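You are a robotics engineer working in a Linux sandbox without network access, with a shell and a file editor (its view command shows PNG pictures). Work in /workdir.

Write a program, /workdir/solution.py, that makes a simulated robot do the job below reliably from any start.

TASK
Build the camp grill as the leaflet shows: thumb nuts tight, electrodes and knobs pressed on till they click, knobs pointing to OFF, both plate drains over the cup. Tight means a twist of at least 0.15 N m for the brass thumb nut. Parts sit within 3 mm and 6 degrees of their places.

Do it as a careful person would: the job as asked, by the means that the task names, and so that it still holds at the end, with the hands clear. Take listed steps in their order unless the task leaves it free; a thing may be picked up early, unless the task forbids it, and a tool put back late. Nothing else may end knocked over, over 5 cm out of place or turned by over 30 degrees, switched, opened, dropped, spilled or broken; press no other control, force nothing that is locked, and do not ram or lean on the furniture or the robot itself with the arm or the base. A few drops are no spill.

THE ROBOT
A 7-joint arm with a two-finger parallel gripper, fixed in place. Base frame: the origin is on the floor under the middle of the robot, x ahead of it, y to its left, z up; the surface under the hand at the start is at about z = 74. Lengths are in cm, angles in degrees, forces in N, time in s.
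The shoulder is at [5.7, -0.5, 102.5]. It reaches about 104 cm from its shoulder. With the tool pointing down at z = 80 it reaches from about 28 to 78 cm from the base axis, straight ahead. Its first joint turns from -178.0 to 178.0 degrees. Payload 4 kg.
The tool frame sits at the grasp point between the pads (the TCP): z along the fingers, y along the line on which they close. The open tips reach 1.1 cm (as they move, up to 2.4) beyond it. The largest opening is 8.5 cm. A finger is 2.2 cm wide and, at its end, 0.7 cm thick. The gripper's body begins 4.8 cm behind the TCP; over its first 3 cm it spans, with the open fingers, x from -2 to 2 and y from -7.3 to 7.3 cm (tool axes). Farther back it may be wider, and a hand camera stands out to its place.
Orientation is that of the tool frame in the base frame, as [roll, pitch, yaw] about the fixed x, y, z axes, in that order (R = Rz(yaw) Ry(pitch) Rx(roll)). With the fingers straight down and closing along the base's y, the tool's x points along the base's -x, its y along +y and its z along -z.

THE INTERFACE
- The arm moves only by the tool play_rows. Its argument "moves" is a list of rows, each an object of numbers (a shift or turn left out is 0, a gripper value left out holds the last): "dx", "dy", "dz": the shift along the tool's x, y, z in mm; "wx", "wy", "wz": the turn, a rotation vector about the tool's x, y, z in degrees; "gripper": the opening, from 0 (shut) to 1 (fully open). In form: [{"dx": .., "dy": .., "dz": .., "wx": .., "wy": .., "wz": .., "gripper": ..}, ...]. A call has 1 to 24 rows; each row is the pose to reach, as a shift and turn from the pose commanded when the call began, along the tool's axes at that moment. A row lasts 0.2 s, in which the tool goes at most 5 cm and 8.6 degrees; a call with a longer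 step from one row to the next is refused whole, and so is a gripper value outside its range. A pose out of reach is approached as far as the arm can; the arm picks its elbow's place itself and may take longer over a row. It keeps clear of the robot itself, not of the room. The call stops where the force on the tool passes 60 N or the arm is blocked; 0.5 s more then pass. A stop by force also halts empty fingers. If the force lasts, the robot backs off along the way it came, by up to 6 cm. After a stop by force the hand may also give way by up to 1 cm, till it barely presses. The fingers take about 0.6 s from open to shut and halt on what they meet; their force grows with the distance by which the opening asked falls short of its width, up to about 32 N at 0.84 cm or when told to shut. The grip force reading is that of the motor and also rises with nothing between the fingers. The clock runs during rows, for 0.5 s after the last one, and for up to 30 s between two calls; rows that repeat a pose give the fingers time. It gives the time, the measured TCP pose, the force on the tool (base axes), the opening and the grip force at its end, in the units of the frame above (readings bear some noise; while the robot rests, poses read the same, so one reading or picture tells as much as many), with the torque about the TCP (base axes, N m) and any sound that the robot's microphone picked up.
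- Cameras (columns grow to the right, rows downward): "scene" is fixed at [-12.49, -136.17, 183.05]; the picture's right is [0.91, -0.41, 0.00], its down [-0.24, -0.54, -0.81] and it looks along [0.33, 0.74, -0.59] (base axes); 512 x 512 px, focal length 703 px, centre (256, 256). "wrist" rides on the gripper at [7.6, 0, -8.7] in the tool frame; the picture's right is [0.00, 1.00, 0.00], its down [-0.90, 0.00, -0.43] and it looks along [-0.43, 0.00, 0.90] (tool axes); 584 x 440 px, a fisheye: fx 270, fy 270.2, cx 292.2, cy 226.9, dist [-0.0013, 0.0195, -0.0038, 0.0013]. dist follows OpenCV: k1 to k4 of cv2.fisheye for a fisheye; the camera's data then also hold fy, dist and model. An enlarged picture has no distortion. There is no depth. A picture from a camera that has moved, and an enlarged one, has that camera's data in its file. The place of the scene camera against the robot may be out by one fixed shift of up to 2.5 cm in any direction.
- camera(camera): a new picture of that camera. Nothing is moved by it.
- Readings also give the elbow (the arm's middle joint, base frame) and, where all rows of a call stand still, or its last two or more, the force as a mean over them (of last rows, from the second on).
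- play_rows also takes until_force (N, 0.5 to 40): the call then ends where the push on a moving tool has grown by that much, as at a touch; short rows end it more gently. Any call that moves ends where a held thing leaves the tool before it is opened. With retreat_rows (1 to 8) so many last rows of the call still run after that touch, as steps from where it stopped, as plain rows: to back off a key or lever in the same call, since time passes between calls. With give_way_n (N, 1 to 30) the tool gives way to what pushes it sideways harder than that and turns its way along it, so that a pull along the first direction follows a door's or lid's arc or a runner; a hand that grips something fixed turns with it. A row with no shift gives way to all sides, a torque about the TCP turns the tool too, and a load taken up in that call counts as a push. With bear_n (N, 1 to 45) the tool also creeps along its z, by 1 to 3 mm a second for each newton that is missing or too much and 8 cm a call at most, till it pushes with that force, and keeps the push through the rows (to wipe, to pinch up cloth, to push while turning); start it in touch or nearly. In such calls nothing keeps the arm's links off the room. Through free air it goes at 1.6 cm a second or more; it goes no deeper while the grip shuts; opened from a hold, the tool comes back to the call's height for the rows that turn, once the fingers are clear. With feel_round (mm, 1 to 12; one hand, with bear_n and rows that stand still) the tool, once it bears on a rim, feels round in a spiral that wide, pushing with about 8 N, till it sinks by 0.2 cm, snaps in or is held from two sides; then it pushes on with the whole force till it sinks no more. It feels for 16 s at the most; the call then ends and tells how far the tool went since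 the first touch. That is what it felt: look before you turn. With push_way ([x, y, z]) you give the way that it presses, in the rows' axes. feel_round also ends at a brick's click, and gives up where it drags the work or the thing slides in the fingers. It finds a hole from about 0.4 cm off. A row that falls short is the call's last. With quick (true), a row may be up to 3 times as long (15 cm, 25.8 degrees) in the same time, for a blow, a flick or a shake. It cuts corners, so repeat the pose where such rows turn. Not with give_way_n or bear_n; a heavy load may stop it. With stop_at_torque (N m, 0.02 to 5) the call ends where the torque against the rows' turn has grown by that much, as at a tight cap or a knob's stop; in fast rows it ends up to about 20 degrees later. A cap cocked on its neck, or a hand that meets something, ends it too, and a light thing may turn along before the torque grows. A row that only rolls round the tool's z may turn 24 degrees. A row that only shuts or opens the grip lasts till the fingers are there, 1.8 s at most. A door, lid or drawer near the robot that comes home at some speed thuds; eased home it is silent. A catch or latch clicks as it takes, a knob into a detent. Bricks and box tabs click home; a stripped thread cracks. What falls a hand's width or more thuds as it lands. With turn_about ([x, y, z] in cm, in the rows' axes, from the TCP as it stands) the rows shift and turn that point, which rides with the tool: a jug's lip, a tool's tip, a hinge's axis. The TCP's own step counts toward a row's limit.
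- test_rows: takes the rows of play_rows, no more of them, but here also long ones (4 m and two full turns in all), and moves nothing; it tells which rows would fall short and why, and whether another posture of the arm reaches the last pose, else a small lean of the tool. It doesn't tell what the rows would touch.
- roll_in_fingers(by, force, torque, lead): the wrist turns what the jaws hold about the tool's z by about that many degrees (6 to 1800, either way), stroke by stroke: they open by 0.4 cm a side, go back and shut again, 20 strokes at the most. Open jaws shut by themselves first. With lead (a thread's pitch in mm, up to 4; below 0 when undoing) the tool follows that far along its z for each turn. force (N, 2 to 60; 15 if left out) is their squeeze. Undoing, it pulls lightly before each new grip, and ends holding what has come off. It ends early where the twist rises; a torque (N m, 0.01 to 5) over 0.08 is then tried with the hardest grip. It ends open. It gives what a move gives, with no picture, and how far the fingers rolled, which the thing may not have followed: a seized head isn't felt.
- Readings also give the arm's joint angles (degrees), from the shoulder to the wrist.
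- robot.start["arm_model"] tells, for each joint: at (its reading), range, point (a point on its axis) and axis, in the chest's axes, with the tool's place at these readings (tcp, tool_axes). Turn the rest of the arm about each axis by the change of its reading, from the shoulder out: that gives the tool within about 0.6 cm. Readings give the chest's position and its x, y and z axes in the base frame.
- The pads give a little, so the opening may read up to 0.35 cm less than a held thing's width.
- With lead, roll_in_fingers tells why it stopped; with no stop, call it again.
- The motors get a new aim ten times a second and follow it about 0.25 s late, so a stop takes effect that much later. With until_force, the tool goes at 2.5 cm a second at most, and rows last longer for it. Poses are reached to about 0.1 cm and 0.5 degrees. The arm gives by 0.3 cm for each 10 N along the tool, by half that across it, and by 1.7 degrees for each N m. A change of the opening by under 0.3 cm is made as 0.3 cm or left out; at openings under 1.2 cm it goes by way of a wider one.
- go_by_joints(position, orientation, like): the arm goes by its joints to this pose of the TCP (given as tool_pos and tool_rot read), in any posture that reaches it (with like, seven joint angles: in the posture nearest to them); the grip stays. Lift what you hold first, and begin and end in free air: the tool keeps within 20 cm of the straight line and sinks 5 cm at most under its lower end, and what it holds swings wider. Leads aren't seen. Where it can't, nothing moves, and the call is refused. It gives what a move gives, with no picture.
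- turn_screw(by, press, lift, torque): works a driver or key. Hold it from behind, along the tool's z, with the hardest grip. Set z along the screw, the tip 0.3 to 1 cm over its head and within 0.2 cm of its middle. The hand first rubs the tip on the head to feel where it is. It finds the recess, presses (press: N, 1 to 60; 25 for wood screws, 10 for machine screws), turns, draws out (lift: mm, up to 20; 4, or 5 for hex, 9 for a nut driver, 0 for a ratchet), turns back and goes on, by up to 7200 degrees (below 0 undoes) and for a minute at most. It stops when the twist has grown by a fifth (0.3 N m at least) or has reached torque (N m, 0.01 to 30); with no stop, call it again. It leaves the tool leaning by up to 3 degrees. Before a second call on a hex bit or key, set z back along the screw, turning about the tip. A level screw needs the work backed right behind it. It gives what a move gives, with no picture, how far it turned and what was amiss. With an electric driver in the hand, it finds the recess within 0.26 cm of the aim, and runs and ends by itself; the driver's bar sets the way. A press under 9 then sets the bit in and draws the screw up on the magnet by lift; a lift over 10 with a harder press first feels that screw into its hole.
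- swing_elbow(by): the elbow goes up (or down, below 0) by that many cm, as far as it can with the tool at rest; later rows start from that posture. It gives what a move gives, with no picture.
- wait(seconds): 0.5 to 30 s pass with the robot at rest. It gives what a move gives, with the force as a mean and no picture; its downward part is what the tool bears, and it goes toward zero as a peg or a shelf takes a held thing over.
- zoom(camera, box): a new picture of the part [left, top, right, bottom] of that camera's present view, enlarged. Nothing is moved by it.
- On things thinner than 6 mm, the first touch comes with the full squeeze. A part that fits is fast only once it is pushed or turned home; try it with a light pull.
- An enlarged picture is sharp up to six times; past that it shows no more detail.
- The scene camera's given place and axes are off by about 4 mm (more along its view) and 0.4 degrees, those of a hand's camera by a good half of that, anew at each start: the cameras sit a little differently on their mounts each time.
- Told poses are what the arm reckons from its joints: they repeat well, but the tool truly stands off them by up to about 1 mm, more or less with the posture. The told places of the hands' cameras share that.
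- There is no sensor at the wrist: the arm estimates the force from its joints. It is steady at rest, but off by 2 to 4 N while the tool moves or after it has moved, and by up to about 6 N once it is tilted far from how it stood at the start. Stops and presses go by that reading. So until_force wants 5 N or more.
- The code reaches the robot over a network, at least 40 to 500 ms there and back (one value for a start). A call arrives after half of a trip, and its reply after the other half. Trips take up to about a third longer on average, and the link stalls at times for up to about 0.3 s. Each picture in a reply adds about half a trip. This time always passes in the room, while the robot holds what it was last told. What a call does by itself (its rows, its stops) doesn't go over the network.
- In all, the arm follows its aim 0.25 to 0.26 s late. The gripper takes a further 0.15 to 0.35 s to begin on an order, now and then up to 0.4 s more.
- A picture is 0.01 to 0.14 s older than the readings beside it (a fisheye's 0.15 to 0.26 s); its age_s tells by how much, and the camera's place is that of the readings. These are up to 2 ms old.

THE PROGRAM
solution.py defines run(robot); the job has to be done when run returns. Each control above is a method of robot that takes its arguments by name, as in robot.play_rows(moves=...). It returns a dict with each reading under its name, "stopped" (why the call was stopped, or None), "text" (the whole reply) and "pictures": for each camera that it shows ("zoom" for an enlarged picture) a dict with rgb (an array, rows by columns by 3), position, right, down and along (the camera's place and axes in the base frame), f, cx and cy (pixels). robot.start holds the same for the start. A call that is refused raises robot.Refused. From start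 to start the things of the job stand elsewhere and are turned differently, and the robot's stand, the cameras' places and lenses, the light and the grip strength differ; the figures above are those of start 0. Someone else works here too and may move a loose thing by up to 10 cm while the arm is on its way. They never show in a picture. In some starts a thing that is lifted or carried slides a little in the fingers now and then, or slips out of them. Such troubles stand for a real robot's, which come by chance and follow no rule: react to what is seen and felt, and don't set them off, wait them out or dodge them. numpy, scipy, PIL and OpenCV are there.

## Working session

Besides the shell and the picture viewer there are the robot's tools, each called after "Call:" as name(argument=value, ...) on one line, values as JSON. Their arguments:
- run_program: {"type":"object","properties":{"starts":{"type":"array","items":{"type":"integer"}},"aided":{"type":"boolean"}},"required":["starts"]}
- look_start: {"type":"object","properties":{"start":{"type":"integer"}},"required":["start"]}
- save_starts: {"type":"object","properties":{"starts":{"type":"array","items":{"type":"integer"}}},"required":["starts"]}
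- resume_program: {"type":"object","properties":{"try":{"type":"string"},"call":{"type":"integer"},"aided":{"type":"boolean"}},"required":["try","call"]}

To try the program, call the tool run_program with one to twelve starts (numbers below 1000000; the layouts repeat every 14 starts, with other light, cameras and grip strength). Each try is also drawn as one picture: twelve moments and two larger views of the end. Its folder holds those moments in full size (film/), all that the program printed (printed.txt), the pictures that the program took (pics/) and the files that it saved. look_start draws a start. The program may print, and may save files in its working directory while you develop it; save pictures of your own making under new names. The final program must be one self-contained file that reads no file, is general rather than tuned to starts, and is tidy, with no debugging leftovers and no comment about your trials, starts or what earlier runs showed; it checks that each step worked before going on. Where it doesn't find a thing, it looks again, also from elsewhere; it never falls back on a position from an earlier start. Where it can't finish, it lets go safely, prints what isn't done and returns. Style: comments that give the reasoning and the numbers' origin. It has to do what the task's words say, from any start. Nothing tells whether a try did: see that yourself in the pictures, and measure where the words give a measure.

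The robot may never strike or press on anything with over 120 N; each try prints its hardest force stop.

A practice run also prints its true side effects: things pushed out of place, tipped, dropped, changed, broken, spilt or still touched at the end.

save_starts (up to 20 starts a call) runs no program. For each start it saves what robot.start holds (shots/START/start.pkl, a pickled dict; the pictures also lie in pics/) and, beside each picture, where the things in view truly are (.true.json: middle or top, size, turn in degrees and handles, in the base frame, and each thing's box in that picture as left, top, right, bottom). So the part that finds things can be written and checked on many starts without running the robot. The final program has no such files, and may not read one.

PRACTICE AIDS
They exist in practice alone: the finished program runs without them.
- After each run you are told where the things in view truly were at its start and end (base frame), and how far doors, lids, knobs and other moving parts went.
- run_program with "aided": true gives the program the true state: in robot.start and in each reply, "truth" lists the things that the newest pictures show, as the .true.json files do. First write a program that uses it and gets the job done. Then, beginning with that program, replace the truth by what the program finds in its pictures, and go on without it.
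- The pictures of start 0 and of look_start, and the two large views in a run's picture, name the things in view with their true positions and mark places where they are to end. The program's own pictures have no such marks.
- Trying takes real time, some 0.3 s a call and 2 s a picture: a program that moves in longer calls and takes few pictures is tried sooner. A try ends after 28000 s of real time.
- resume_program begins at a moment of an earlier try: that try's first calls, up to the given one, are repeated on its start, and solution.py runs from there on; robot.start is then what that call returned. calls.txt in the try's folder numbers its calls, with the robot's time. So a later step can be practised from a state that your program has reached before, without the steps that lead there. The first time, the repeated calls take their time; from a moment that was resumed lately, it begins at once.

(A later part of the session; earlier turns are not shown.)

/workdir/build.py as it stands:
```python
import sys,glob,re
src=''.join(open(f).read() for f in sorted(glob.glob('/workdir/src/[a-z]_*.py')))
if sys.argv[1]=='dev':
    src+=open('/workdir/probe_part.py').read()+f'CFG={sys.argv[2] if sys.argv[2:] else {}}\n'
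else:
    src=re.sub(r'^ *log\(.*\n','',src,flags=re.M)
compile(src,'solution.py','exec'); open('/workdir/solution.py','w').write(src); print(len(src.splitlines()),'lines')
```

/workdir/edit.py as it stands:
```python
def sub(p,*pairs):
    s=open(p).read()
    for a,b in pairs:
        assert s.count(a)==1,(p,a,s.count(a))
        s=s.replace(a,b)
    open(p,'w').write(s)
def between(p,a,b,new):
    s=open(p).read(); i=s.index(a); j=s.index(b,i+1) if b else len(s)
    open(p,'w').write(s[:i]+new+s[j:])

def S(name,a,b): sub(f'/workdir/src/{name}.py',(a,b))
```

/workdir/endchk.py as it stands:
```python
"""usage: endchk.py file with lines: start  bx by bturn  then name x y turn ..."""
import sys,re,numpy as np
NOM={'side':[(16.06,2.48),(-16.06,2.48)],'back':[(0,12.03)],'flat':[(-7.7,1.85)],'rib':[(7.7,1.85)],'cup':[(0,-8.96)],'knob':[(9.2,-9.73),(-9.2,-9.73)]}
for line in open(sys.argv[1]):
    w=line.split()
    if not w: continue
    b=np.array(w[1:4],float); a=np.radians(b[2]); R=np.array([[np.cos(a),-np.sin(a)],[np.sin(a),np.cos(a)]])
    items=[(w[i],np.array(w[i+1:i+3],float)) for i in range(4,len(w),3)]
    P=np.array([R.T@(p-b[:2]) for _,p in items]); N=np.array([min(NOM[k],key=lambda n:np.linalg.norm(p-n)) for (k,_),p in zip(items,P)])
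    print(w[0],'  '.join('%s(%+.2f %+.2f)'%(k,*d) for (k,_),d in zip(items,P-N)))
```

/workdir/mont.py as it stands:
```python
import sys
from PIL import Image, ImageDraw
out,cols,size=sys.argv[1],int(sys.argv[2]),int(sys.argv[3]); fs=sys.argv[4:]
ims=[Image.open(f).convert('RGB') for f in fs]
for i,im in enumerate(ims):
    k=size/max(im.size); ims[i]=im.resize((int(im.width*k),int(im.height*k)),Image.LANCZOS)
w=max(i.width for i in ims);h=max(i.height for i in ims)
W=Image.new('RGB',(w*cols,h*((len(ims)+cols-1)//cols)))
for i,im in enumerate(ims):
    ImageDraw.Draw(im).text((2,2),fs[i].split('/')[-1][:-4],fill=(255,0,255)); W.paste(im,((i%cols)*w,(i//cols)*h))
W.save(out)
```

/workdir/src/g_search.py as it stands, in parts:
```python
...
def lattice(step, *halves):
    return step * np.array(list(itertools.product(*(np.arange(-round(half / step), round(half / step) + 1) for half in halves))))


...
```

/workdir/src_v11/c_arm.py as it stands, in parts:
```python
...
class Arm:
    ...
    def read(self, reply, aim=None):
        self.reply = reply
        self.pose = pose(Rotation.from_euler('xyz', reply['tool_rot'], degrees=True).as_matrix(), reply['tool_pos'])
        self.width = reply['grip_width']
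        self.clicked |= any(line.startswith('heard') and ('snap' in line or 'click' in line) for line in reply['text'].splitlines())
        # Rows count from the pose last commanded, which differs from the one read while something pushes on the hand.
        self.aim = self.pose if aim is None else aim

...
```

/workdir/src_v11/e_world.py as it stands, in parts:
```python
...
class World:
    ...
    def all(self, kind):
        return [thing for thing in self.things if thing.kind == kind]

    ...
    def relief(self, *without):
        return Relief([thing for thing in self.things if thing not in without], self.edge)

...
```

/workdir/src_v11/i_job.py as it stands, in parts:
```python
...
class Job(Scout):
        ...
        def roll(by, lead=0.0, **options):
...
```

View /workdir/pics/m.jpg

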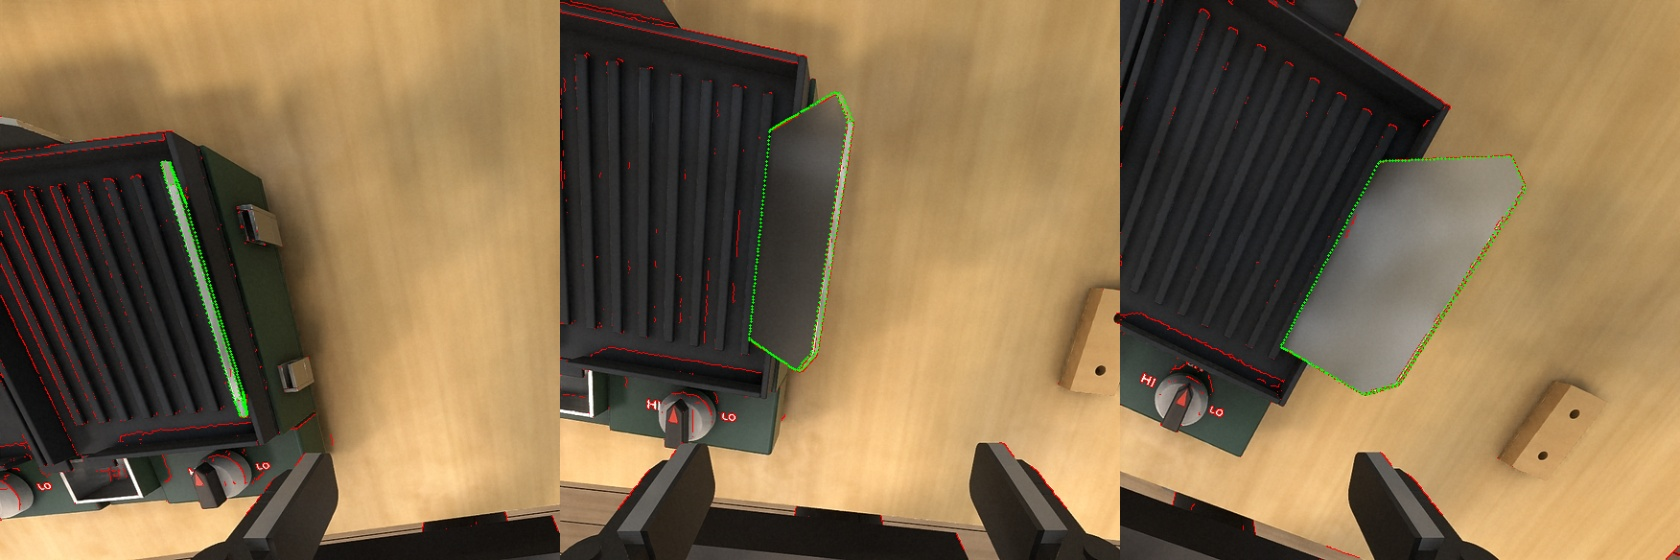

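```bash
cd /workdir; cat > e.py <<'EOF'
from edit import *
S('g_search', '''    """The points of a lattice, on or just over the relief, round which the pictures show most unexplained edges."""
    points = np.array([(*(middle[:2] + xy), relief.level + z) for xy in lattice(spacing, span, span)
                       for z in np.arange(0.3 + 0.35 * spacing, 12, 0.7 * spacing)])''', '''    """The points of a lattice, on or just over the relief, round which the pictures show most unexplained edges."""
    # The cells reach up to the middle of a guard that stands on a plate, 12 cm over the table.
    points = np.array([(*(middle[:2] + xy), relief.level + z + 0.35 * spacing) for xy in lattice(spacing, span, span)
                       for z in np.arange(0.3, 12, 0.7 * spacing)])''')
EOF
PYTHONPATH=.:$PYTHONPATH python3 e.py; python3 t129.py 2>&1 | head -9
cat > treg.py <<'EOF'
import sys,glob,pickle,time,os
def load(d):
    g={'log':lambda *a:None}; exec(compile(''.join(open(f).read() for f in sorted(glob.glob(f'/workdir/{d}/[a-z]_*.py'))),d,'exec'),g); return g
import numpy as np,cv2
def records():
    for f in sorted(glob.glob('runs/0[3-5]*/search*.pkl')):
        h=open(f,'rb')
        while True:
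            try: r=pickle.load(h)
            except Exception: break
            if len(r)==14 and 'guard' in r[1] and r[13]: yield f.split('/')[1],r
def setup(g,r):
    n,kind,middle,span,a,things,level,wood,table,bare,plain,pics,found,truth=r
    w=g['World'].__new__(g['World']); w.level,w.wood,w.table,w.misses=level,wood,table,[]
    w.things=[g['Thing'](k,T) for k,T,_ in things]; w.box=w.things[0]
    near=min((table+np.roll(table,1,axis=0))/2,key=np.linalg.norm); w.edge=g['flat_pose'](*near,level,g['heading'](table.mean(0)-near)-90)
    ps=[]
    for d in pics:
        p=g['Picture'].__new__(g['Picture']); p.rgb=cv2.imdecode(d['jpg'],1); p.told,p.mount,p.focal,p.centre,p.dist,p._slopes=d['told'],d['mount'],d['focal'],d['centre'],None,None
        p.blockers=[(g['hand_shape'](8.5),d['hand'],0.08)]; ps.append(p)
    w.edge=g['fit'](g['SHAPES']['table edge'],w.edge,ps,g['in_axes'](w.edge,[(0,.4,0,0,0,0),(0,0,0,0,0,.1)]))[0]
    return w,ps
if __name__=='__main__':
    old,new=load('src_v11'),load('src'); sel=[]
    for name,r in records():
        table=r[8]; near=min((table+np.roll(table,1,axis=0))/2,key=np.linalg.norm); y=(r[2][:2]-near)@new['unit'](table.mean(0)-near)
        sel.append((name,r[0],r[3]>9,round(float(y),1)))
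    print(len(sel),'wide',sum(s[2] for s in sel),'close near edge',sum(not s[2] and s[3]<9 for s in sel))
    pickle.dump(sel,open('sel.pkl','wb'))
EOF
python3 treg.py
```

```text
box [44.03895129 23.82463534 78.565     ] edge [22.33072226 24.95788409 74.        ] -89.76892041353682 ['box', 'leaflet', 'rack', 'block', 'cradle', 'burner']
(580, 582, 584)
  0.45 [46.   7.8 85.5] tilt 33 edge y 23.6
  0.45 [46.   7.8 85.5] tilt 33 edge y 23.6
  0.33 [46.   7.8 85.5] tilt 147 edge y 23.6
  0.33 [46.   7.8 85.5] tilt 147 edge y 23.6
  0.30 [46.   8.3 85.9] tilt 43 edge y 23.6
  0.17 [54.9 14.4 82.7] tilt 155 edge y 32.5
  0.13 [55.8 14.3 81.7] tilt 136 edge y 33.4
506 wide 50 close near edge 121
```

```bash
cd /workdir; cat > treg2.py <<'EOF'
from treg import *
new=load('src'); sel=pickle.load(open('sel.pkl','rb')); part=int(sys.argv[1]); k=0; t0=time.time()
for i,(name,r) in enumerate(records()):
    wide,y=sel[i][2:]
    if not (wide or (y<9 and i%2==0)): continue
    k+=1
    if k%2!=part or time.time()-t0>400: continue
    w,ps=setup(new,r); kind=r[1]
    f=new['search'](kind,ps,w,r[2],r[3],*r[4])
    tr=[np.array(t['centre']) for t in r[13] if kind.split()[0] in t['name'] and 'guard' in t['name'] and all(np.linalg.norm(x.middle-t['centre'])>1.3 for x in w.things if 'guard' in x.kind)]
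    def score(found):
        d=[min([np.linalg.norm(m-c) for c in tr],default=99) for e,m in found]
        return max([e for (e,m),x in zip(found,d) if x<1],default=-1),max([e for (e,m),x in zip(found,d) if x>=1],default=-1)
    sh=new['SHAPES'][kind]
    o=score([(e,new['apply'](T,sh.middle)) for e,T in r[12]]); n=score([(e,t.middle) for e,t in f])
    print(name,r[0],kind[:4],'W' if wide else 'C',y,'%.2f %.2f %.2f %.2f'%(*o,*n),flush=True)
EOF
export OMP_NUM_THREADS=1 OPENBLAS_NUM_THREADS=1; python3 treg2.py 0 > r0.txt 2>&1 & python3 treg2.py 1 > r1.txt 2>&1; wait; cat r0.txt r1.txt | python3 -c "
import sys,collections
c=collections.Counter(); drop=[]
for l in sys.stdin:
    p=l.split()
    try: og,ob,ng,nb=map(float,p[-4:])
    except Exception: print(l.rstrip()); continue
    lim=.09 if p[3]=='W' else .2
    st=lambda g,b:'true' if g>max(b,lim) else 'false' if b>lim else 'none'
    c[p[3],st(og,ob),st(ng,nb)]+=1
    if st(og,ob)!=st(ng,nb) or (og>0 and ng<.35 and og>.45): print(l.rstrip())
    if p[3]=='C' and og>0: drop.append((og,ng))
print(sorted(c.items())); print('close true evidence old/new mean',[sum(x)/len(x) for x in zip(*drop)],'min new',min(x[1] for x in drop))"
```

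```text
044_start17 151 back W 3.4 -1.00 0.25 -1.00 -0.00
044_start17 183 back C 3.3 -1.00 0.60 -1.00 -0.00
044_start17 136 back W 5.4 -1.00 0.11 -1.00 -0.00
044_start17 163 back C 0.5 -1.00 0.23 -1.00 -0.00
048_start15 547 side W 9.6 -1.00 0.00 0.43 -0.00
[(('C', 'false', 'false'), 2), (('C', 'false', 'none'), 2), (('C', 'none', 'none'), 4), (('C', 'true', 'true'), 55), (('W', 'false', 'false'), 2), (('W', 'false', 'none'), 2), (('W', 'none', 'none'), 5), (('W', 'none', 'true'), 1), (('W', 'true', 'true'), 40)]
close true evidence old/new mean [1.000181818181818, 0.8898181818181817] min new 0.49
```

```bash
cd /workdir; python3 build.py final; python3 lint.py | head -5; cp solution.py final_v12.py; rm -rf src_v12; cp -r src src_v12; python3 build.py dev "{'*':('','')}"
```

```text
2601 lines
unused top []
unread attrs set()
unused local lambda 1783 ['tool']
undefined []
max len 146 over 140: 32 over 150: 0
2761 lines
```

Call:
run_program(starts=[129], aided=true)

```text
start 129: the program ran to its end; ended at 1413 s after 683 calls; force stops 0; side effects: none; picture: runs/056_start129/film.png
truly, at the start (base frame, cm): green fire box middle [43.6, 23.7, 77.7], turned -93.0 degrees; burner tube middle [33.8, 53.9, 75.5], turned 173.0 degrees; heat tent middle [30.9, 1.1, 75.1], turned -96.0 degrees; flat cooking plate middle [56.0, 52.1, 75.3], turned -103.0 degrees; burner tube middle [24.7, 25.5, 74.9], turned -14.0 degrees; heat tent middle [29.7, -9.0, 75.1], turned -68.0 degrees; ribbed cooking plate middle [49.0, -4.2, 75.3], turned -96.0 degrees; side wind guard middle [38.5, 78.4, 78.6], turned -17.0 degrees; side wind guard middle [37.5, 75.1, 78.6], turned -17.0 degrees; back wind guard middle [36.4, 71.8, 78.6], turned -17.0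 degrees; drip cup middle [25.9, 62.2, 75.8], turned 167.0 degrees; brass thumb nut middle [63.3, 9.9, 75.0], turned -58.0 degrees; spark electrode middle [25.2, -18.8, 74.6], turned -135.0 degrees; grey gas knob middle [43.7, -32.2, 75.4], turned 123.0 degrees; brass thumb nut middle [50.2, -17.8, 75.0], turned 152.0 degrees; spark electrode middle [71.0, -2.3, 74.6], turned 93.0 degrees
truly, at the end (base frame, cm): green fire box middle [43.6, 23.7, 77.7], turned -93.0 degrees; flat cooking plate middle [45.8, 31.3, 82.1], turned -93.0 degrees; ribbed cooking plate middle [45.1, 15.9, 82.1], turned -93.0 degrees; side wind guard middle [46.8, 39.5, 82.0], turned -3.0 degrees; side wind guard middle [45.3, 7.8, 82.0], turned 177.0 degrees; back wind guard middle [55.7, 23.1, 82.0], turned 87.0 degrees; drip cup middle [34.6, 24.2, 79.2], turned 87.0 degrees; grey gas knob middle [34.3, 33.4, 81.2], turned -93.0 degrees; grey gas knob middle [33.4, 15.0, 81.2], turned -92.0 degrees; guard block middle [37.5, 74.9, 75.0], turned -108.0 degrees; burner block middle [36.5, 55.1, 74.7], turned -97.0 degrees
[164] TROUBLE it slipped out of the fingers t 368.00 z 78.88 F (0.90 -1.80 0.00)
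[315] TROUBLE the fingers met something on their way to the electrode t 700.90 z
[330] TROUBLE the fingers met something on their way to the electrode t 729.80 z
[343] TROUBLE the fingers met something on their way to the electrode t 755.40 z
[356] TROUBLE the fingers met something on their way to the electrode t 781.50 z
[371] TROUBLE the fingers met something on their way to the electrode t 811.00 z
[549] TROUBLE the ribbed plate is not where it was t 1139.60 z 84.59 F (0.90 -1.
The grill is built.
calls 683 real 1826 cpu 117
```

```bash
cd /workdir; cp final_v12.py solution.py; for r in 051 055; do for d in runs/${r}_*; do echo "$d $(wc -l < $d/calls.txt) $(ls -lt --time-style=+%H:%M $d/pics | sed -n '2p;$p' | awk '{printf "%s ",$6}')"; done; done; for d in runs/04[5-9]* runs/05*; do wc -l < $d/calls.txt; done | sort -n | tail -5 | tr '\n' ' '; pgrep -af python | cut -c1-80; sed -n '/\[29[0-9]\]/,/\[395\]/p' runs/056_start129/log.txt | grep -v truth | cut -c1-150 | head -40
```

```text
runs/051_start114 536 00:00 00:00 
runs/051_start115 543 00:00 00:00 
runs/051_start116 518 00:00 00:00 
runs/051_start117 544 00:00 00:00 
runs/051_start118 660 00:00 00:00 
runs/051_start119 528 00:00 00:00 
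runs/051_start120 662 00:00 00:00 
runs/051_start121 532 00:00 00:00 
runs/051_start122 629 00:00 00:00 
runs/051_start123 544 00:00 00:00 
runs/051_start124 562 00:00 00:00 
runs/051_start125 701 00:00 00:00 
runs/055_start126 592 00:00 00:00 
runs/055_start127 624 00:00 00:00 
runs/055_start128 589 00:00 00:00 
runs/055_start129 920 00:00 00:00 
runs/055_start130 560 00:00 00:00 
runs/055_start131 648 00:00 00:00 
runs/055_start132 518 00:00 00:00 
runs/055_start133 537 00:00 00:00 
runs/055_start134 583 00:00 00:00 
runs/055_start135 532 00:00 00:00 
runs/055_start136 560 00:00 00:00 
runs/055_start137 585 00:00 00:00 
[292] fits (0.58 0.38) (1 1)
[292] inspect electrode (0.00 0.08 0.00) (0.00 0.00 -0.83) 0.58
[294] down -0.05 (-0.05 -0.01 -0.05)
[295] width 1.27 41.00
[301] in hand (0.03 -0.01 -0.00) (0.18 0.03 0.65) 0.48 0.00
[307] take electrode (3) (-9.74 60.58 76.42 56.96 2.13 92.15) -> (37.02 47.22 79.93 -25.37 21.10 50.25)
[311] fits (0.60 0.31) (1 1)
[311] inspect electrode (-0.40 0.15 0.00) (-0.00 0.00 -0.85) 0.60
[315] down 0.89 (0.02 0.02 0.89)
[315] TROUBLE the fingers met something on their way to the electrode t 700.90 z 77.31 F (-1.60 1.40 0.70) Tz -0.07 w 2.16  S
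[324] examine electrode 1.03 (65.63 -8.57 74.78) (0.15 0.02 0.10) tilt 89.60
[324] take fallen electrode Grasp 1.30 (-9.62 60.26 76.51 56.99 1.02 91.03) -> (37.02 47.22 79.93 -25.37 21.10 50.25) tilt 0.00
[330] down 4.12 (-0.44 -3.33 2.40)
[330] TROUBLE the fingers met something on their way to the electrode t 729.80 z 78.91 F (-0.60 2.30 1.80) Tz -0.07 w 2.19  S
[339] examine electrode 1.05 (65.64 -8.59 74.74) (0.01 -0.01 -0.04) tilt 89.52
[339] take fallen electrode Grasp 1.30 (-9.63 60.28 76.47 56.99 1.27 91.27) -> (37.02 47.22 79.93 -25.37 21.10 50.25) tilt 0.00
[343] down 4.13 (-0.42 -3.31 2.43)
[343] TROUBLE the fingers met something on their way to the electrode t 755.40 z 78.90 F (-1.50 0.50 2.90) Tz -0.28 w 2.24  S
[351] examine electrode 1.07 (65.63 -8.60 74.76) (-0.00 -0.01 0.02) tilt 89.53
[351] take fallen electrode Grasp 1.30 (-9.64 60.28 76.49 56.98 1.64 91.65) -> (37.02 47.22 79.93 -25.37 21.10 50.25) tilt 0.00
[356] down 4.15 (-0.43 -3.34 2.42)
[356] TROUBLE the fingers met something on their way to the electrode t 781.50 z 78.91 F (-1.80 1.40 2.70) Tz -0.16 w 2.24  S
[365] examine electrode 0.99 (65.65 -8.60 74.70) (0.01 -0.01 -0.06) tilt 89.27
[365] take fallen electrode Grasp 1.30 (-9.65 60.28 76.43 56.99 1.09 91.10) -> (37.02 47.22 79.93 -25.37 21.10 50.25) tilt 0.00
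[371] down 4.17 (-0.46 -3.35 2.45)
[371] TROUBLE the fingers met something on their way to the electrode t 811.00 z 78.88 F (0.60 2.30 3.60) Tz -0.04 w 2.24  S
[380] examine electrode 0.97 (65.62 -8.58 74.79) (-0.02 0.02 0.09) tilt 89.68
[380] take fallen electrode Grasp 1.30 (-9.63 60.28 76.52 56.97 1.78 91.79) -> (37.02 47.22 79.93 -25.37 21.10 50.25) tilt 0.00
[396] down 0.07 (0.00 -0.03 0.09)
[397] width 1.27 41.00
[403] in hand (-0.01 0.00 -0.03) (0.40 0.34 -0.09) 0.58 0.00
[403] sight (-0.02 0.13 -0.01) 0.09 0.60
[404] aim (0 0) (-0.01 -0.05 1.81) (0.14 0.04 0.09)
[406] landed 0.12 (0.02 0.01) t 877.10 z 80.03 F (1.80 0.90 2.90) Tz -0.27 w 1.27  S
[407] press 10 t 879.00 z 80.03 F (1.80 0.60 4.20) Tz -0.15 w 1.27  S
[408] press 15 t 881.40 z 79.89 F (1.80 -0.50 1.90) Tz -0.16 w 1.27 heard S
[410] take tent (18) (1.78 27.05 76.52 1.59 11.89 -7.61) -> (22.16 42.21 80.92 5.05 10.89 -24.89)
[413] fits (0.75) (1)
[413] inspect tent (-0.09 0.02 0.00) (0.00 0.00 0.31) 0.75
[416] down -0.01 (-0.04 0.02 -0.01)
```

```bash
cd /workdir; cmp solution.py final_v12.py && grep -c "log(\|open(\|pickle" solution.py; diff final_v11.py solution.py
```

```text
1
1520a1521,1523
>         # The table's front edge, and those of the robot's stand that show in the 4 cm past it, would pass for a guard's long edges.
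>         rim = SHAPES['table edge']
>         self.found &= ~self.along(Edges(rim, world.edge @ flat_pose(0, -2, 0), picture, 0, 9999), rim.spacing, 5)
1589,1590c1592,1594
<     points = np.array([(*(middle[:2] + xy), relief.level + z) for xy in lattice(spacing, span, span)
<                        for z in np.arange(0.3 + 0.35 * spacing, 12, 0.7 * spacing)])
---
>     # The cells reach up to the middle of a guard that stands on a plate, 12 cm over the table.
>     points = np.array([(*(middle[:2] + xy), relief.level + z + 0.35 * spacing) for xy in lattice(spacing, span, span)
>                        for z in np.arange(0.3, 12, 0.7 * spacing)])
```

Call:
run_program(starts=[138,139,140,141,142,143,144,145,146,147])

```text
start 138: the program ran to its end; ended at 1225 s after 599 calls; force stops 0; side effects: none; picture: runs/057_start138/film.png
truly, at the start (base frame, cm): green fire box middle [42.8, 23.5, 77.7], turned -87.0 degrees; burner tube middle [28.8, 50.8, 75.5], turned -172.0 degrees; heat tent middle [30.3, 1.2, 75.1], turned -86.0 degrees; flat cooking plate middle [49.7, 53.9, 75.3], turned -93.0 degrees; burner tube middle [25.4, 27.9, 74.9], turned -4.0 degrees; heat tent middle [30.3, -16.8, 75.1], turned -147.0 degrees; ribbed cooking plate middle [48.3, -3.8, 75.3], turned -88.0 degrees; side wind guard middle [51.5, 76.4, 78.6], turned -24.0 degrees; side wind guard middle [50.0, 73.2, 78.6], turned -24.0 degrees; back wind guard middle [48.6, 70.0, 78.6], turned -24.0 degrees; drip cup middle [33.0, 65.9, 75.8], turned 106.0 degrees; brass thumb nut middle [59.3, -14.8, 75.0], turned -60.0 degrees; spark electrode middle [33.7, -8.4, 74.6], turned -27.0 degrees; grey gas knob middle [43.3, -29.4, 75.4], turned -107.0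 degrees; brass thumb nut middle [63.8, -0.8, 75.0], turned 148.0 degrees; spark electrode middle [71.7, -19.9, 74.6], turned 84.0 degrees
truly, at the end (base frame, cm): green fire box middle [42.8, 23.5, 77.7], turned -87.0 degrees; flat cooking plate middle [44.3, 31.3, 82.1], turned -87.0 degrees; ribbed cooking plate middle [45.0, 15.8, 82.1], turned -87.0 degrees; side wind guard middle [44.6, 39.4, 82.0], turned 3.0 degrees; side wind guard middle [46.0, 7.8, 82.0], turned -177.0 degrees; back wind guard middle [54.8, 24.0, 82.0], turned 93.0 degrees; drip cup middle [33.8, 23.0, 79.2], turned 93.0 degrees; grey gas knob middle [33.5, 13.9, 81.2], turned -88.0 degrees; grey gas knob middle [32.6, 32.3, 81.2], turned -87.0 degrees; guard block middle [49.9, 73.0, 75.0], turned -114.0 degrees; burner block middle [31.0, 52.8, 74.7], turned -82.0 degrees
Done: burners on their studs
Done: thumb nuts tight
Done: electrodes clicked in
Done: heat tents on their saddles
Done: knobs clicked on at OFF
Done: drip cup in its recess
Done: plates draining over the cup
Done: wind guards in their clips
The grill is built.

start 139: the program ran to its end; ended at 1188 s after 569 calls; force stops 0; side effects: none; picture: runs/057_start139/film.png
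truly, at the start (base frame, cm): green fire box middle [50.1, 26.4, 77.7], turned -137.0 degrees; burner tube middle [26.9, 45.8, 74.9], turned 28.0 degrees; heat tent middle [57.6, 4.8, 75.1], turned -25.0 degrees; flat cooking plate middle [38.4, 56.0, 75.3], turned 131.0 degrees; burner tube middle [36.4, 36.8, 74.9], turned 128.0 degrees; heat tent middle [61.3, -3.1, 75.1], turned -45.0 degrees; ribbed cooking plate middle [73.8, 15.7, 75.3], turned -47.0 degrees; side wind guard middle [15.5, 68.7, 78.6], turned 35.0 degrees; side wind guard middle [17.5, 65.8, 78.6], turned 35.0 degrees; back wind guard middle [19.5, 63.0, 78.6], turned 35.0 degrees; drip cup middle [10.1, 43.9, 75.8], turned 3.0 degrees; brass thumb nut middle [94.3, 2.1, 75.0], turned 116.0 degrees; spark electrode middle [84.4, 0.1, 74.6], turned -46.0 degrees; grey gas knob middle [70.2, -8.2, 75.4], turned -45.0 degrees; brass thumb nut middle [85.1, -13.8, 75.0], turned -172.0 degrees; spark electrode middle [75.9, 2.1, 74.6], turned 22.0 degrees
truly, at the end (base frame, cm): green fire box middle [50.1, 26.4, 77.7], turned -137.0 degrees; flat cooking plate middle [57.0, 30.3, 82.1], turned -137.0 degrees; ribbed cooking plate middle [45.9, 19.7, 82.1], turned -137.0 degrees; side wind guard middle [63.6, 35.6, 82.0], turned -47.0 degrees; side wind guard middle [40.2, 13.7, 82.0], turned -47.0 degrees; back wind guard middle [58.4, 17.6, 82.0], turned 43.0 degrees; drip cup middle [44.0, 32.9, 79.2], turned -137.0 degrees; grey gas knob middle [36.7, 27.2, 81.2], turned -137.0 degrees; grey gas knob middle [50.1, 39.8, 81.2], turned -137.0 degrees; burner block middle [20.9, 37.8, 74.7], turned -45.0 degrees
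Done: burners on their studs
Done: thumb nuts tight
Done: electrodes clicked in
Done: heat tents on their saddles
Done: knobs clicked on at OFF
Done: drip cup in its recess
Done: plates draining over the cup
Done: wind guards in their clips
The grill is built.

start 140: the program ran to its end; ended at 1154 s after 540 calls; force stops 0; side effects: none; picture: runs/057_start140/film.png
truly, at the start (base frame, cm): green fire box middle [43.0, 5.0, 77.7], turned -90.0 degrees; burner tube middle [26.4, 6.8, 74.9], turned -11.0 degrees; heat tent middle [33.0, -16.9, 75.1], turned -78.0 degrees; flat cooking plate middle [55.4, 33.3, 75.3], turned -84.0 degrees; burner tube middle [38.5, 33.6, 75.5], turned -176.0 degrees; heat tent middle [42.9, -46.3, 75.1], turned -10.0 degrees; ribbed cooking plate middle [66.3, -34.7, 75.3], turned 45.0 degrees; side wind guard middle [49.2, 55.3, 78.6], turned -17.0 degrees; side wind guard middle [48.2, 51.9, 78.6], turned -17.0 degrees; back wind guard middle [47.2, 48.6, 78.6], turned -17.0 degrees; drip cup middle [30.3, 54.8, 75.8], turned 116.0 degrees; brass thumb nut middle [34.9, -24.5, 75.0], turned 135.0 degrees; spark electrode middle [45.1, -15.0, 74.6], turned -176.0 degrees; grey gas knob middle [28.0, -28.6, 75.4], turned -50.0 degrees; brass thumb nut middle [61.9, 4.7, 75.0], turned -63.0 degrees; spark electrode middle [59.9, -10.3, 74.6], turned -27.0 degrees
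truly, at the end (base frame, cm): green fire box middle [43.0, 5.0, 77.7], turned -90.0 degrees; flat cooking plate middle [44.9, 12.7, 82.1], turned -90.0 degrees; ribbed cooking plate middle [44.9, -2.8, 82.1], turned -90.0 degrees; side wind guard middle [45.5, -11.2, 82.0], turned 180.0 degrees; side wind guard middle [45.6, 20.9, 82.0], turned 0.0 degrees; back wind guard middle [55.1, 5.0, 82.0], turned 90.0 degrees; drip cup middle [34.1, 5.0, 79.2], turned 90.0 degrees; grey gas knob middle [33.3, 14.2, 81.2], turned -90.0 degrees; grey gas knob middle [33.3, -4.2, 81.2], turned -90.0 degrees; burner block middle [35.9, 35.1, 74.7], turned -86.0 degrees; leaflet middle [79.0, 10.1, 87.3], turned -91.0 degrees
Done: burners on their studs
Done: thumb nuts tight
Done: electrodes clicked in
Done: heat tents on their saddles
Done: knobs clicked on at OFF
Done: drip cup in its recess
Done: plates draining over the cup
Done: wind guards in their clips
The grill is built.

start 141: the program ran to its end; ended at 1240 s after 545 calls; force stops 0; side effects: none; picture: runs/057_start141/film.png
truly, at the start (base frame, cm): green fire box middle [42.8, 34.2, 77.7], turned -147.0 degrees; burner tube middle [13.1, 42.8, 75.5], turned -145.0 degrees; heat tent middle [70.2, -12.4, 75.1], turned -90.0 degrees; flat cooking plate middle [28.4, 61.2, 75.3], turned -139.0 degrees; burner tube middle [17.1, 45.7, 75.5], turned -145.0 degrees; heat tent middle [59.7, -3.6, 75.1], turned -77.0 degrees; ribbed cooking plate middle [65.5, 16.9, 75.3], turned -38.0 degrees; side wind guard middle [10.1, 71.2, 78.6], turned 45.0 degrees; side wind guard middle [12.6, 68.7, 78.6], turned 45.0 degrees; back wind guard middle [15.1, 66.3, 78.6], turned 45.0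 degrees; drip cup middle [3.1, 58.7, 75.8], turned 59.0 degrees; brass thumb nut middle [55.7, 3.3, 75.0], turned -36.0 degrees; spark electrode middle [49.1, 13.0, 74.6], turned -94.0 degrees; grey gas knob middle [87.3, 1.2, 75.4], turned -66.0 degrees; brass thumb nut middle [76.9, 7.8, 75.0], turned -74.0 degrees; spark electrode middle [73.1, 28.8, 74.6], turned -44.0 degrees
truly, at the end (base frame, cm): green fire box middle [42.8, 34.1, 77.7], turned -147.0 degrees; flat cooking plate middle [50.3, 36.9, 82.1], turned -147.0 degrees; ribbed cooking plate middle [37.5, 28.3, 82.1], turned -147.0 degrees; side wind guard middle [57.5, 40.8, 82.0], turned 123.0 degrees; side wind guard middle [30.8, 23.3, 82.0], turned -57.0 degrees; back wind guard middle [49.5, 24.0, 82.0], turned 33.0 degrees; drip cup middle [37.9, 41.6, 79.2], turned 33.0 degrees; grey gas knob middle [29.8, 37.2, 81.2], turned -146.0 degrees; grey gas knob middle [45.2, 47.3, 81.2], turned -147.0 degrees; burner block middle [14.2, 45.6, 74.7], turned -55.0 degrees
Done: burners on their studs
Done: thumb nuts tight
Done: electrodes clicked in
Done: heat tents on their saddles
Done: knobs clicked on at OFF
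Done: drip cup in its recess
Done: plates draining over the cup
Done: wind guards in their clips
The grill is built.

start 142: the program ran to its end; ended at 1066 s after 525 calls; force stops 0; side effects: none; picture: runs/057_start142/film.png
truly, at the start (base frame, cm): green fire box middle [48.1, 9.2, 77.7], turned -87.0 degrees; burner tube middle [32.4, 37.8, 75.5], turned 172.0 degrees; heat tent middle [33.8, -17.6, 75.1], turned -120.0 degrees; flat cooking plate middle [53.7, 36.7, 75.3], turned -93.0 degrees; burner tube middle [37.4, 37.1, 75.5], turned 172.0 degrees; heat tent middle [36.6, -30.8, 75.1], turned -179.0 degrees; ribbed cooking plate middle [52.7, -20.1, 75.3], turned -94.0 degrees; side wind guard middle [47.5, 57.6, 78.6], turned 25.0 degrees; side wind guard middle [49.0, 54.5, 78.6], turned 25.0 degrees; back wind guard middle [50.5, 51.3, 78.6], turned 25.0 degrees; drip cup middle [34.0, 62.1, 75.8], turned 105.0 degrees; brass thumb nut middle [74.5, -16.5, 75.0], turned -91.0 degrees; spark electrode middle [77.7, -11.1, 74.6], turned 10.0 degrees; grey gas knob middle [56.5, -35.8, 75.4], turned -132.0 degrees; brass thumb nut middle [66.0, -38.3, 75.0], turned -32.0 degrees; spark electrode middle [29.4, -33.1, 74.6], turned 81.0 degrees
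truly, at the end (base frame, cm): green fire box middle [48.1, 9.2, 77.7], turned -87.0 degrees; flat cooking plate middle [49.6, 17.0, 82.1], turned -86.0 degrees; ribbed cooking plate middle [50.4, 1.7, 82.1], turned -87.0 degrees; side wind guard middle [49.7, 25.3, 82.0], turned 4.0 degrees; side wind guard middle [51.6, -6.7, 82.0], turned 3.0 degrees; back wind guard middle [60.2, 9.9, 82.0], turned 93.0 degrees; drip cup middle [39.2, 8.8, 79.2], turned 94.0 degrees; grey gas knob middle [39.0, -0.5, 81.2], turned -86.0 degrees; grey gas knob middle [37.8, 17.8, 81.2], turned -86.0 degrees; burner block middle [35.1, 39.0, 74.7], turned -98.0 degrees; leaflet middle [83.6, 21.5, 87.3], turned -89.0 degrees
Done: burners on their studs
Done: thumb nuts tight
Done: electrodes clicked in
Done: heat tents on their saddles
Done: knobs clicked on at OFF
Done: drip cup in its recess
Done: plates draining over the cup
Done: wind guards in their clips
The grill is built.

start 143: the program ran to its end; ended at 1117 s after 531 calls; force stops 0; side effects: none; picture: runs/057_start143/film.png
truly, at the start (base frame, cm): green fire box middle [43.6, 23.7, 77.7], turned -93.0 degrees; burner tube middle [33.8, 53.9, 75.5], turned 173.0 degrees; heat tent middle [30.9, 1.1, 75.1], turned -96.0 degrees; flat cooking plate middle [56.0, 52.1, 75.3], turned -103.0 degrees; burner tube middle [24.7, 25.5, 74.9], turned -14.0 degrees; heat tent middle [29.7, -9.0, 75.1], turned -68.0 degrees; ribbed cooking plate middle [49.0, -4.2, 75.3], turned -96.0 degrees; side wind guard middle [38.5, 78.4, 78.6], turned -17.0 degrees; side wind guard middle [37.5, 75.1, 78.6], turned -17.0 degrees; back wind guard middle [36.4, 71.8, 78.6], turned -17.0 degrees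; drip cup middle [25.9, 62.2, 75.8], turned 167.0 degrees; brass thumb nut middle [63.3, 9.9, 75.0], turned -58.0 degrees; spark electrode middle [25.2, -18.8, 74.6], turned -135.0 degrees; grey gas knob middle [43.7, -32.2, 75.4], turned 123.0 degrees; brass thumb nut middle [50.2, -17.8, 75.0], turned 152.0 degrees; spark electrode middle [71.0, -2.3, 74.6], turned 93.0 degrees
truly, at the end (base frame, cm): green fire box middle [43.6, 23.8, 77.7], turned -93.0 degrees; flat cooking plate middle [45.7, 31.3, 82.1], turned -93.0 degrees; ribbed cooking plate middle [45.1, 15.9, 82.1], turned -93.0 degrees; side wind guard middle [46.8, 39.5, 82.0], turned -3.0 degrees; side wind guard middle [45.3, 7.6, 82.0], turned 177.0 degrees; back wind guard middle [55.4, 23.1, 82.0], turned 87.0 degrees; drip cup middle [34.7, 24.2, 79.2], turned 87.0 degrees; grey gas knob middle [34.3, 33.4, 81.2], turned -92.0 degrees; grey gas knob middle [33.4, 15.0, 81.2], turned -93.0 degrees; guard block middle [37.5, 75.0, 75.0], turned -108.0 degrees; burner block middle [36.5, 55.1, 74.7], turned -97.0 degrees
Done: burners on their studs
Done: thumb nuts tight
Done: electrodes clicked in
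Done: heat tents on their saddles
Done: knobs clicked on at OFF
Done: drip cup in its recess
Done: plates draining over the cup
Done: wind guards in their clips
The grill is built.

start 144: the program ran to its end; ended at 1275 s after 519 calls; force stops 0; side effects: none; picture: runs/057_start144/film.png
truly, at the start (base frame, cm): green fire box middle [43.0, 15.0, 77.7], turned -90.0 degrees; burner tube middle [29.0, 40.8, 75.5], turned 177.0 degrees; heat tent middle [45.1, -14.4, 75.1], turned -148.0 degrees; flat cooking plate middle [52.7, 44.5, 75.3], turned -94.0 degrees; burner tube middle [34.0, 40.5, 75.5], turned 177.0 degrees; heat tent middle [31.3, -15.1, 75.1], turned 117.0 degrees; ribbed cooking plate middle [69.2, -30.1, 75.3], turned 127.0 degrees; side wind guard middle [43.6, 63.6, 78.6], turned 7.0 degrees; side wind guard middle [44.0, 60.1, 78.6], turned 7.0 degrees; back wind guard middle [44.5, 56.6, 78.6], turned 7.0 degrees; drip cup middle [42.3, 71.1, 75.8], turned 158.0 degrees; brass thumb nut middle [32.5, -32.2, 75.0], turned -133.0 degrees; spark electrode middle [36.3, -5.7, 74.6], turned 97.0 degrees; grey gas knob middle [29.4, -25.4, 75.4], turned 29.0 degrees; brass thumb nut middle [53.0, -11.4, 75.0], turned -14.0 degrees; spark electrode middle [57.0, -4.8, 74.6], turned 129.0 degrees
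truly, at the end (base frame, cm): green fire box middle [43.0, 15.0, 77.7], turned -90.0 degrees; flat cooking plate middle [44.8, 22.7, 82.1], turned -90.0 degrees; ribbed cooking plate middle [44.9, 7.3, 82.1], turned -90.0 degrees; side wind guard middle [45.6, -1.1, 82.0], turned -180.0 degrees; side wind guard middle [45.5, 31.1, 82.0], turned 0.0 degrees; back wind guard middle [55.1, 15.0, 82.0], turned 90.0 degrees; drip cup middle [34.0, 15.0, 79.2], turned 90.0 degrees; grey gas knob middle [33.3, 24.2, 81.2], turned -91.0 degrees; grey gas knob middle [33.3, 5.8, 81.2], turned -90.0 degrees; burner block middle [31.5, 42.3, 74.7], turned -93.0 degrees; leaflet middle [74.8, 23.0, 87.3], turned -90.0 degrees
Done: burners on their studs
Done: thumb nuts tight
Done: electrodes clicked in
Done: heat tents on their saddles
Done: knobs clicked on at OFF
Done: drip cup in its recess
Done: plates draining over the cup
Done: wind guards in their clips
The grill is built.

start 145: the program ran to its end; ended at 1376 s after 567 calls; force stops 0; side effects: none; picture: runs/057_start145/film.png
truly, at the start (base frame, cm): green fire box middle [44.1, 39.0, 77.7], turned 41.0 degrees; burner tube middle [12.2, 41.0, 75.5], turned -141.0 degrees; heat tent middle [47.9, 9.5, 75.1], turned -65.0 degrees; flat cooking plate middle [28.1, 60.3, 75.3], turned 37.0 degrees; burner tube middle [16.0, 44.2, 75.5], turned -141.0 degrees; heat tent middle [56.7, 2.8, 75.1], turned -39.0 degrees; ribbed cooking plate middle [64.3, 19.1, 75.3], turned 130.0 degrees; side wind guard middle [12.1, 76.4, 78.6], turned 27.0 degrees; side wind guard middle [13.7, 73.3, 78.6], turned 27.0 degrees; back wind guard middle [15.3, 70.2, 78.6], turned 27.0 degrees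; drip cup middle [0.0, 61.6, 75.8], turned 148.0 degrees; brass thumb nut middle [88.2, 28.9, 75.0], turned -55.0 degrees; spark electrode middle [72.3, 30.6, 74.6], turned -89.0 degrees; grey gas knob middle [76.8, -7.0, 75.4], turned -68.0 degrees; brass thumb nut middle [61.8, 32.6, 75.0], turned 89.0 degrees; spark electrode middle [63.4, -5.0, 74.6], turned 136.0 degrees
truly, at the end (base frame, cm): green fire box middle [44.1, 39.0, 77.7], turned 41.0 degrees; flat cooking plate middle [37.1, 35.4, 82.1], turned 41.0 degrees; ribbed cooking plate middle [48.7, 45.5, 82.1], turned 41.0 degrees; side wind guard middle [30.3, 30.4, 82.0], turned -49.0 degrees; side wind guard middle [54.8, 51.4, 82.0], turned 131.0 degrees; back wind guard middle [36.2, 48.2, 82.0], turned 41.0 degrees; drip cup middle [50.1, 32.2, 79.2], turned 41.0 degrees; grey gas knob middle [57.5, 37.7, 81.2], turned 41.0 degrees; grey gas knob middle [43.5, 25.6, 81.2], turned 41.0 degrees; leaflet middle [66.6, 63.5, 87.3], turned -46.0 degrees
Done: burners on their studs
Done: thumb nuts tight
Done: electrodes clicked in
Done: heat tents on their saddles
Done: knobs clicked on at OFF
Done: drip cup in its recess
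Done: plates draining over the cup
Done: wind guards in their clips
The grill is built.

start 146: the program ran to its end; ended at 1149 s after 530 calls; force stops 0; side effects: none; picture: runs/057_start146/film.png
truly, at the start (base frame, cm): green fire box middle [48.6, -6.6, 77.7], turned -90.0 degrees; burner tube middle [72.0, 14.6, 74.9], turned 1.0 degrees; heat tent middle [41.4, -28.9, 75.1], turned -90.0 degrees; flat cooking plate middle [58.8, 19.7, 75.3], turned -93.0 degrees; burner tube middle [44.7, 20.0, 75.5], turned 180.0 degrees; heat tent middle [41.2, -35.5, 75.1], turned -90.0 degrees; ribbed cooking plate middle [70.9, -41.3, 75.3], turned -95.0 degrees; side wind guard middle [59.8, 38.4, 78.6], turned -5.0 degrees; side wind guard middle [59.5, 34.9, 78.6], turned -5.0 degrees; back wind guard middle [59.3, 31.4, 78.6], turned -5.0 degrees; drip cup middle [45.4, 44.8, 75.8], turned -128.0 degrees; brass thumb nut middle [58.8, -58.4, 75.0], turned -111.0 degrees; spark electrode middle [43.2, -42.0, 74.6], turned 95.0 degrees; grey gas knob middle [36.0, -42.5, 75.4], turned 76.0 degrees; brass thumb nut middle [55.4, -34.9, 75.0], turned -167.0 degrees; spark electrode middle [46.4, -54.6, 74.6], turned -79.0 degrees
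truly, at the end (base frame, cm): green fire box middle [48.6, -6.6, 77.7], turned -90.0 degrees; flat cooking plate middle [50.3, 1.1, 82.1], turned -90.0 degrees; ribbed cooking plate middle [50.5, -14.3, 82.1], turned -89.0 degrees; side wind guard middle [51.2, -22.7, 82.0], turned 0.0 degrees; side wind guard middle [51.0, 9.5, 82.0], turned 0.0 degrees; back wind guard middle [60.6, -6.6, 82.0], turned -90.0 degrees; drip cup middle [39.5, -6.6, 79.2], turned -90.0 degrees; grey gas knob middle [38.8, 2.5, 81.2], turned -89.0 degrees; grey gas knob middle [38.9, -15.9, 81.2], turned -89.0 degrees; burner block middle [42.2, 21.6, 74.7], turned -90.0 degrees; leaflet middle [88.2, -4.4, 87.3], turned -90.0 degrees; guard block middle [59.5, 35.1, 75.0], turned -95.0 degrees
Done: burners on their studs
Done: thumb nuts tight
Done: electrodes clicked in
Done: heat tents on their saddles
Done: knobs clicked on at OFF
Done: drip cup in its recess
Done: plates draining over the cup
Done: wind guards in their clips
The grill is built.

start 147: the program ran to its end; ended at 1246 s after 619 calls; force stops 0; side effects: none; picture: runs/057_start147/film.png
truly, at the start (base frame, cm): green fire box middle [48.2, 1.7, 77.7], turned -94.0 degrees; burner tube middle [31.3, 12.1, 74.9], turned -178.0 degrees; heat tent middle [36.9, -21.5, 75.1], turned -79.0 degrees; flat cooking plate middle [56.4, 29.4, 75.3], turned -96.0 degrees; burner tube middle [36.1, 51.4, 74.9], turned -116.0 degrees; heat tent middle [34.7, -33.2, 75.1], turned 172.0 degrees; ribbed cooking plate middle [56.1, -25.5, 75.3], turned -91.0 degrees; side wind guard middle [52.5, 48.2, 78.6], turned 0.0 degrees; side wind guard middle [52.5, 44.7, 78.6], turned 0.0 degrees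; back wind guard middle [52.5, 41.2, 78.6], turned 0.0 degrees; drip cup middle [36.2, 39.2, 75.8], turned -45.0 degrees; brass thumb nut middle [61.4, -54.0, 75.0], turned -100.0 degrees; spark electrode middle [45.0, -49.1, 74.6], turned 99.0 degrees; grey gas knob middle [37.3, -44.4, 75.4], turned 82.0 degrees; brass thumb nut middle [40.8, -31.0, 75.0], turned 167.0 degrees; spark electrode middle [58.5, -49.5, 74.6], turned 140.0 degrees
truly, at the end (base frame, cm): green fire box middle [48.2, 1.7, 77.7], turned -94.0 degrees; flat cooking plate middle [50.5, 9.2, 82.1], turned -94.0 degrees; ribbed cooking plate middle [49.6, -6.1, 82.1], turned -94.0 degrees; side wind guard middle [49.5, -14.5, 82.0], turned -4.0 degrees; side wind guard middle [51.8, 17.4, 82.0], turned -4.0 degrees; back wind guard middle [60.3, 0.9, 82.0], turned 86.0 degrees; drip cup middle [39.2, 2.3, 79.2], turned -94.0 degrees; grey gas knob middle [37.9, -6.8, 81.2], turned -93.0 degrees; grey gas knob middle [39.1, 11.6, 81.2], turned -95.0 degrees; burner block middle [36.5, 27.0, 74.7], turned -90.0 degrees; leaflet middle [86.0, -4.5, 87.3], turned -88.0 degrees; guard block middle [52.5, 44.5, 75.0], turned -90.0 degrees
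Done: burners on their studs
Done: thumb nuts tight
Done: electrodes clicked in
Done: heat tents on their saddles
Done: knobs clicked on at OFF
Done: drip cup in its recess
Done: plates draining over the cup
Done: wind guards in their clips
The grill is built.
```

```bash
cd /workdir; grep -n "log(\|open(\|pickle" solution.py | cut -c1-150; cmp solution.py runs/057_start147/solution.py && echo same; cat > e057.txt <<'EOF'
138 42.8 23.5 -87 side 44.6 39.4 side 46.0 7.8 back 54.8 24.0
139 50.1 26.4 -137 side 63.6 35.6 side 40.2 13.7 back 58.4 17.6
140 43.0 5.0 -90 side 45.5 -11.2 side 45.6 20.9 back 55.1 5.0
141 42.8 34.1 -147 side 57.5 40.8 side 30.8 23.3 back 49.5 24.0
142 48.1 9.2 -86.6 side 49.7 25.3 side 51.6 -6.7 back 60.2 9.9
143 43.6 23.8 -93 side 46.8 39.5 side 45.3 7.6 back 55.4 23.1
144 43.0 15.0 -90 side 45.6 -1.1 side 45.5 31.1 back 55.1 15.0
145 44.1 39.0 41.2 side 30.3 30.4 side 54.8 51.4 back 36.2 48.2
146 48.6 -6.6 -89.7 side 51.2 -22.7 side 51.0 9.5 back 60.6 -6.6
147 48.2 1.7 -94 side 49.5 -14.5 side 51.8 17.4 back 60.3 0.9
EOF
python3 endchk.py e057.txt
python3 - <<'EOF'
import glob,re
# runs of three move+zoom pairs in a row are the views taken only after a mishap
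for d in sorted(glob.glob('runs/057_*')):
    L=[l.split() for l in open(d+'/calls.txt')]; L=[l for l in L if len(l)>3 and not l[3].startswith('swing')]
    s=''.join('z' if l[3].startswith('zoom') else 'p' if l[3].startswith('play') else 'o' for l in L)
    print(d[5:],[(L[m.start()][0],L[m.start()][1],len(m.group())//2) for m in re.finditer('(pz){3,}',s)])
EOF
```

```text
779:    r, g, b = np.log(picture.rgb.astype(np.float32) + 3).transpose(2, 0, 1)
same
138 side(+0.28 +0.15)  side(-0.21 -0.11)  back(+0.13 -0.02)
139 side(-0.09 -0.00)  side(-0.16 +0.06)  back(-0.07 +0.07)
140 side(+0.14 +0.02)  side(+0.16 +0.12)  back(+0.00 +0.07)
141 side(+0.08 -0.09)  side(-0.11 +0.04)  back(-0.12 +0.09)
142 side(+0.08 +0.07)  side(+0.02 +0.07)  back(+0.02 +0.09)
143 side(+0.21 -0.11)  side(+0.03 +0.07)  back(+0.08 -0.21)
144 side(+0.04 +0.12)  side(-0.04 +0.02)  back(+0.00 +0.07)
145 side(+0.01 +0.14)  side(+0.16 -0.20)  back(+0.12 +0.10)
146 side(+0.05 +0.04)  side(-0.03 +0.00)  back(+0.06 -0.03)
147 side(+0.01 -0.05)  side(+0.15 +0.02)  back(-0.05 +0.10)
057_start138 [('500', '1048.7', 4), ('524', '1099.2', 4), ('583', '1192.1', 3)]
057_start139 [('491', '1040.0', 3), ('511', '1082.3', 4), ('542', '1139.5', 4)]
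057_start140 [('325', '746.0', 3), ('333', '756.2', 9), ('453', '990.3', 3), ('482', '1044.7', 4), ('514', '1107.3', 4)]
057_start141 [('458', '1068.3', 3), ('489', '1131.8', 4), ('513', '1183.5', 4)]
057_start142 [('46', '112.1', 3), ('74', '166.5', 3), ('440', '915.1', 3), ('469', '968.0', 4), ('500', '1022.8', 4)]
057_start143 [('463', '984.9', 4)]
057_start144 [('50', '139.7', 3), ('428', '1073.7', 3), ('467', '1156.0', 4), ('494', '1221.4', 4)]
057_start145 [('457', '1152.1', 3), ('495', '1230.7', 4), ('528', '1299.8', 4)]
057_start146 [('164', '370.1', 3), ('172', '380.3', 9), ('462', '1012.7', 3), ('483', '1057.5', 4), ('505', '1103.7', 4)]
057_start147 [('63', '148.6', 3), ('543', '1100.8', 3), ('572', '1156.1', 4), ('594', '1201.5', 4)]
```

```bash
cd /workdir; python3 - <<'EOF'
import glob,json,os,numpy as np,cv2
# for each try: the wide pictures in which the box is seen just before the first tent goes in are hard to name, so list zooms by order
for d in ('runs/057_start140','runs/057_start146'):
    L=[l.split() for l in open(d+'/calls.txt')]; z=[l for l in L if len(l)>3 and l[3][:4] in('zoom','came')]
    P=[p for p in sorted(glob.glob(d+'/pics/*.png')) if not os.path.basename(p).startswith('000')]
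    print(d,len(z),len(P))
    lo,hi=(322,352) if '140' in d else (161,191)
    open('sel_'+d[-3:],'w').write(' '.join([p for l,p in zip(z,P) if lo-12<=int(l[0])<=hi][:8]))
EOF
python3 mont.py pics/m.jpg 8 240 $(cat sel_140) $(cat sel_146); ls runs/057_start140/film runs/057_start146/film | tr '\n' ' '
```

```text
runs/057_start140 86 86
runs/057_start146 80 80
runs/057_start140/film: 00_0s.png 01_43s.png 02_97s.png 03_129s.png 04_183s.png 05_264s.png 06_376s.png 07_535s.png 08_734s.png 09_868s.png 10_1018s.png 11_1154s.png  runs/057_start146/film: 00_0s.png 01_43s.png 02_98s.png 03_144s.png 04_205s.png 05_291s.png 06_363s.png 07_509s.png 08_712s.png 09_881s.png 10_1033s.png 11_1149s.png 
```

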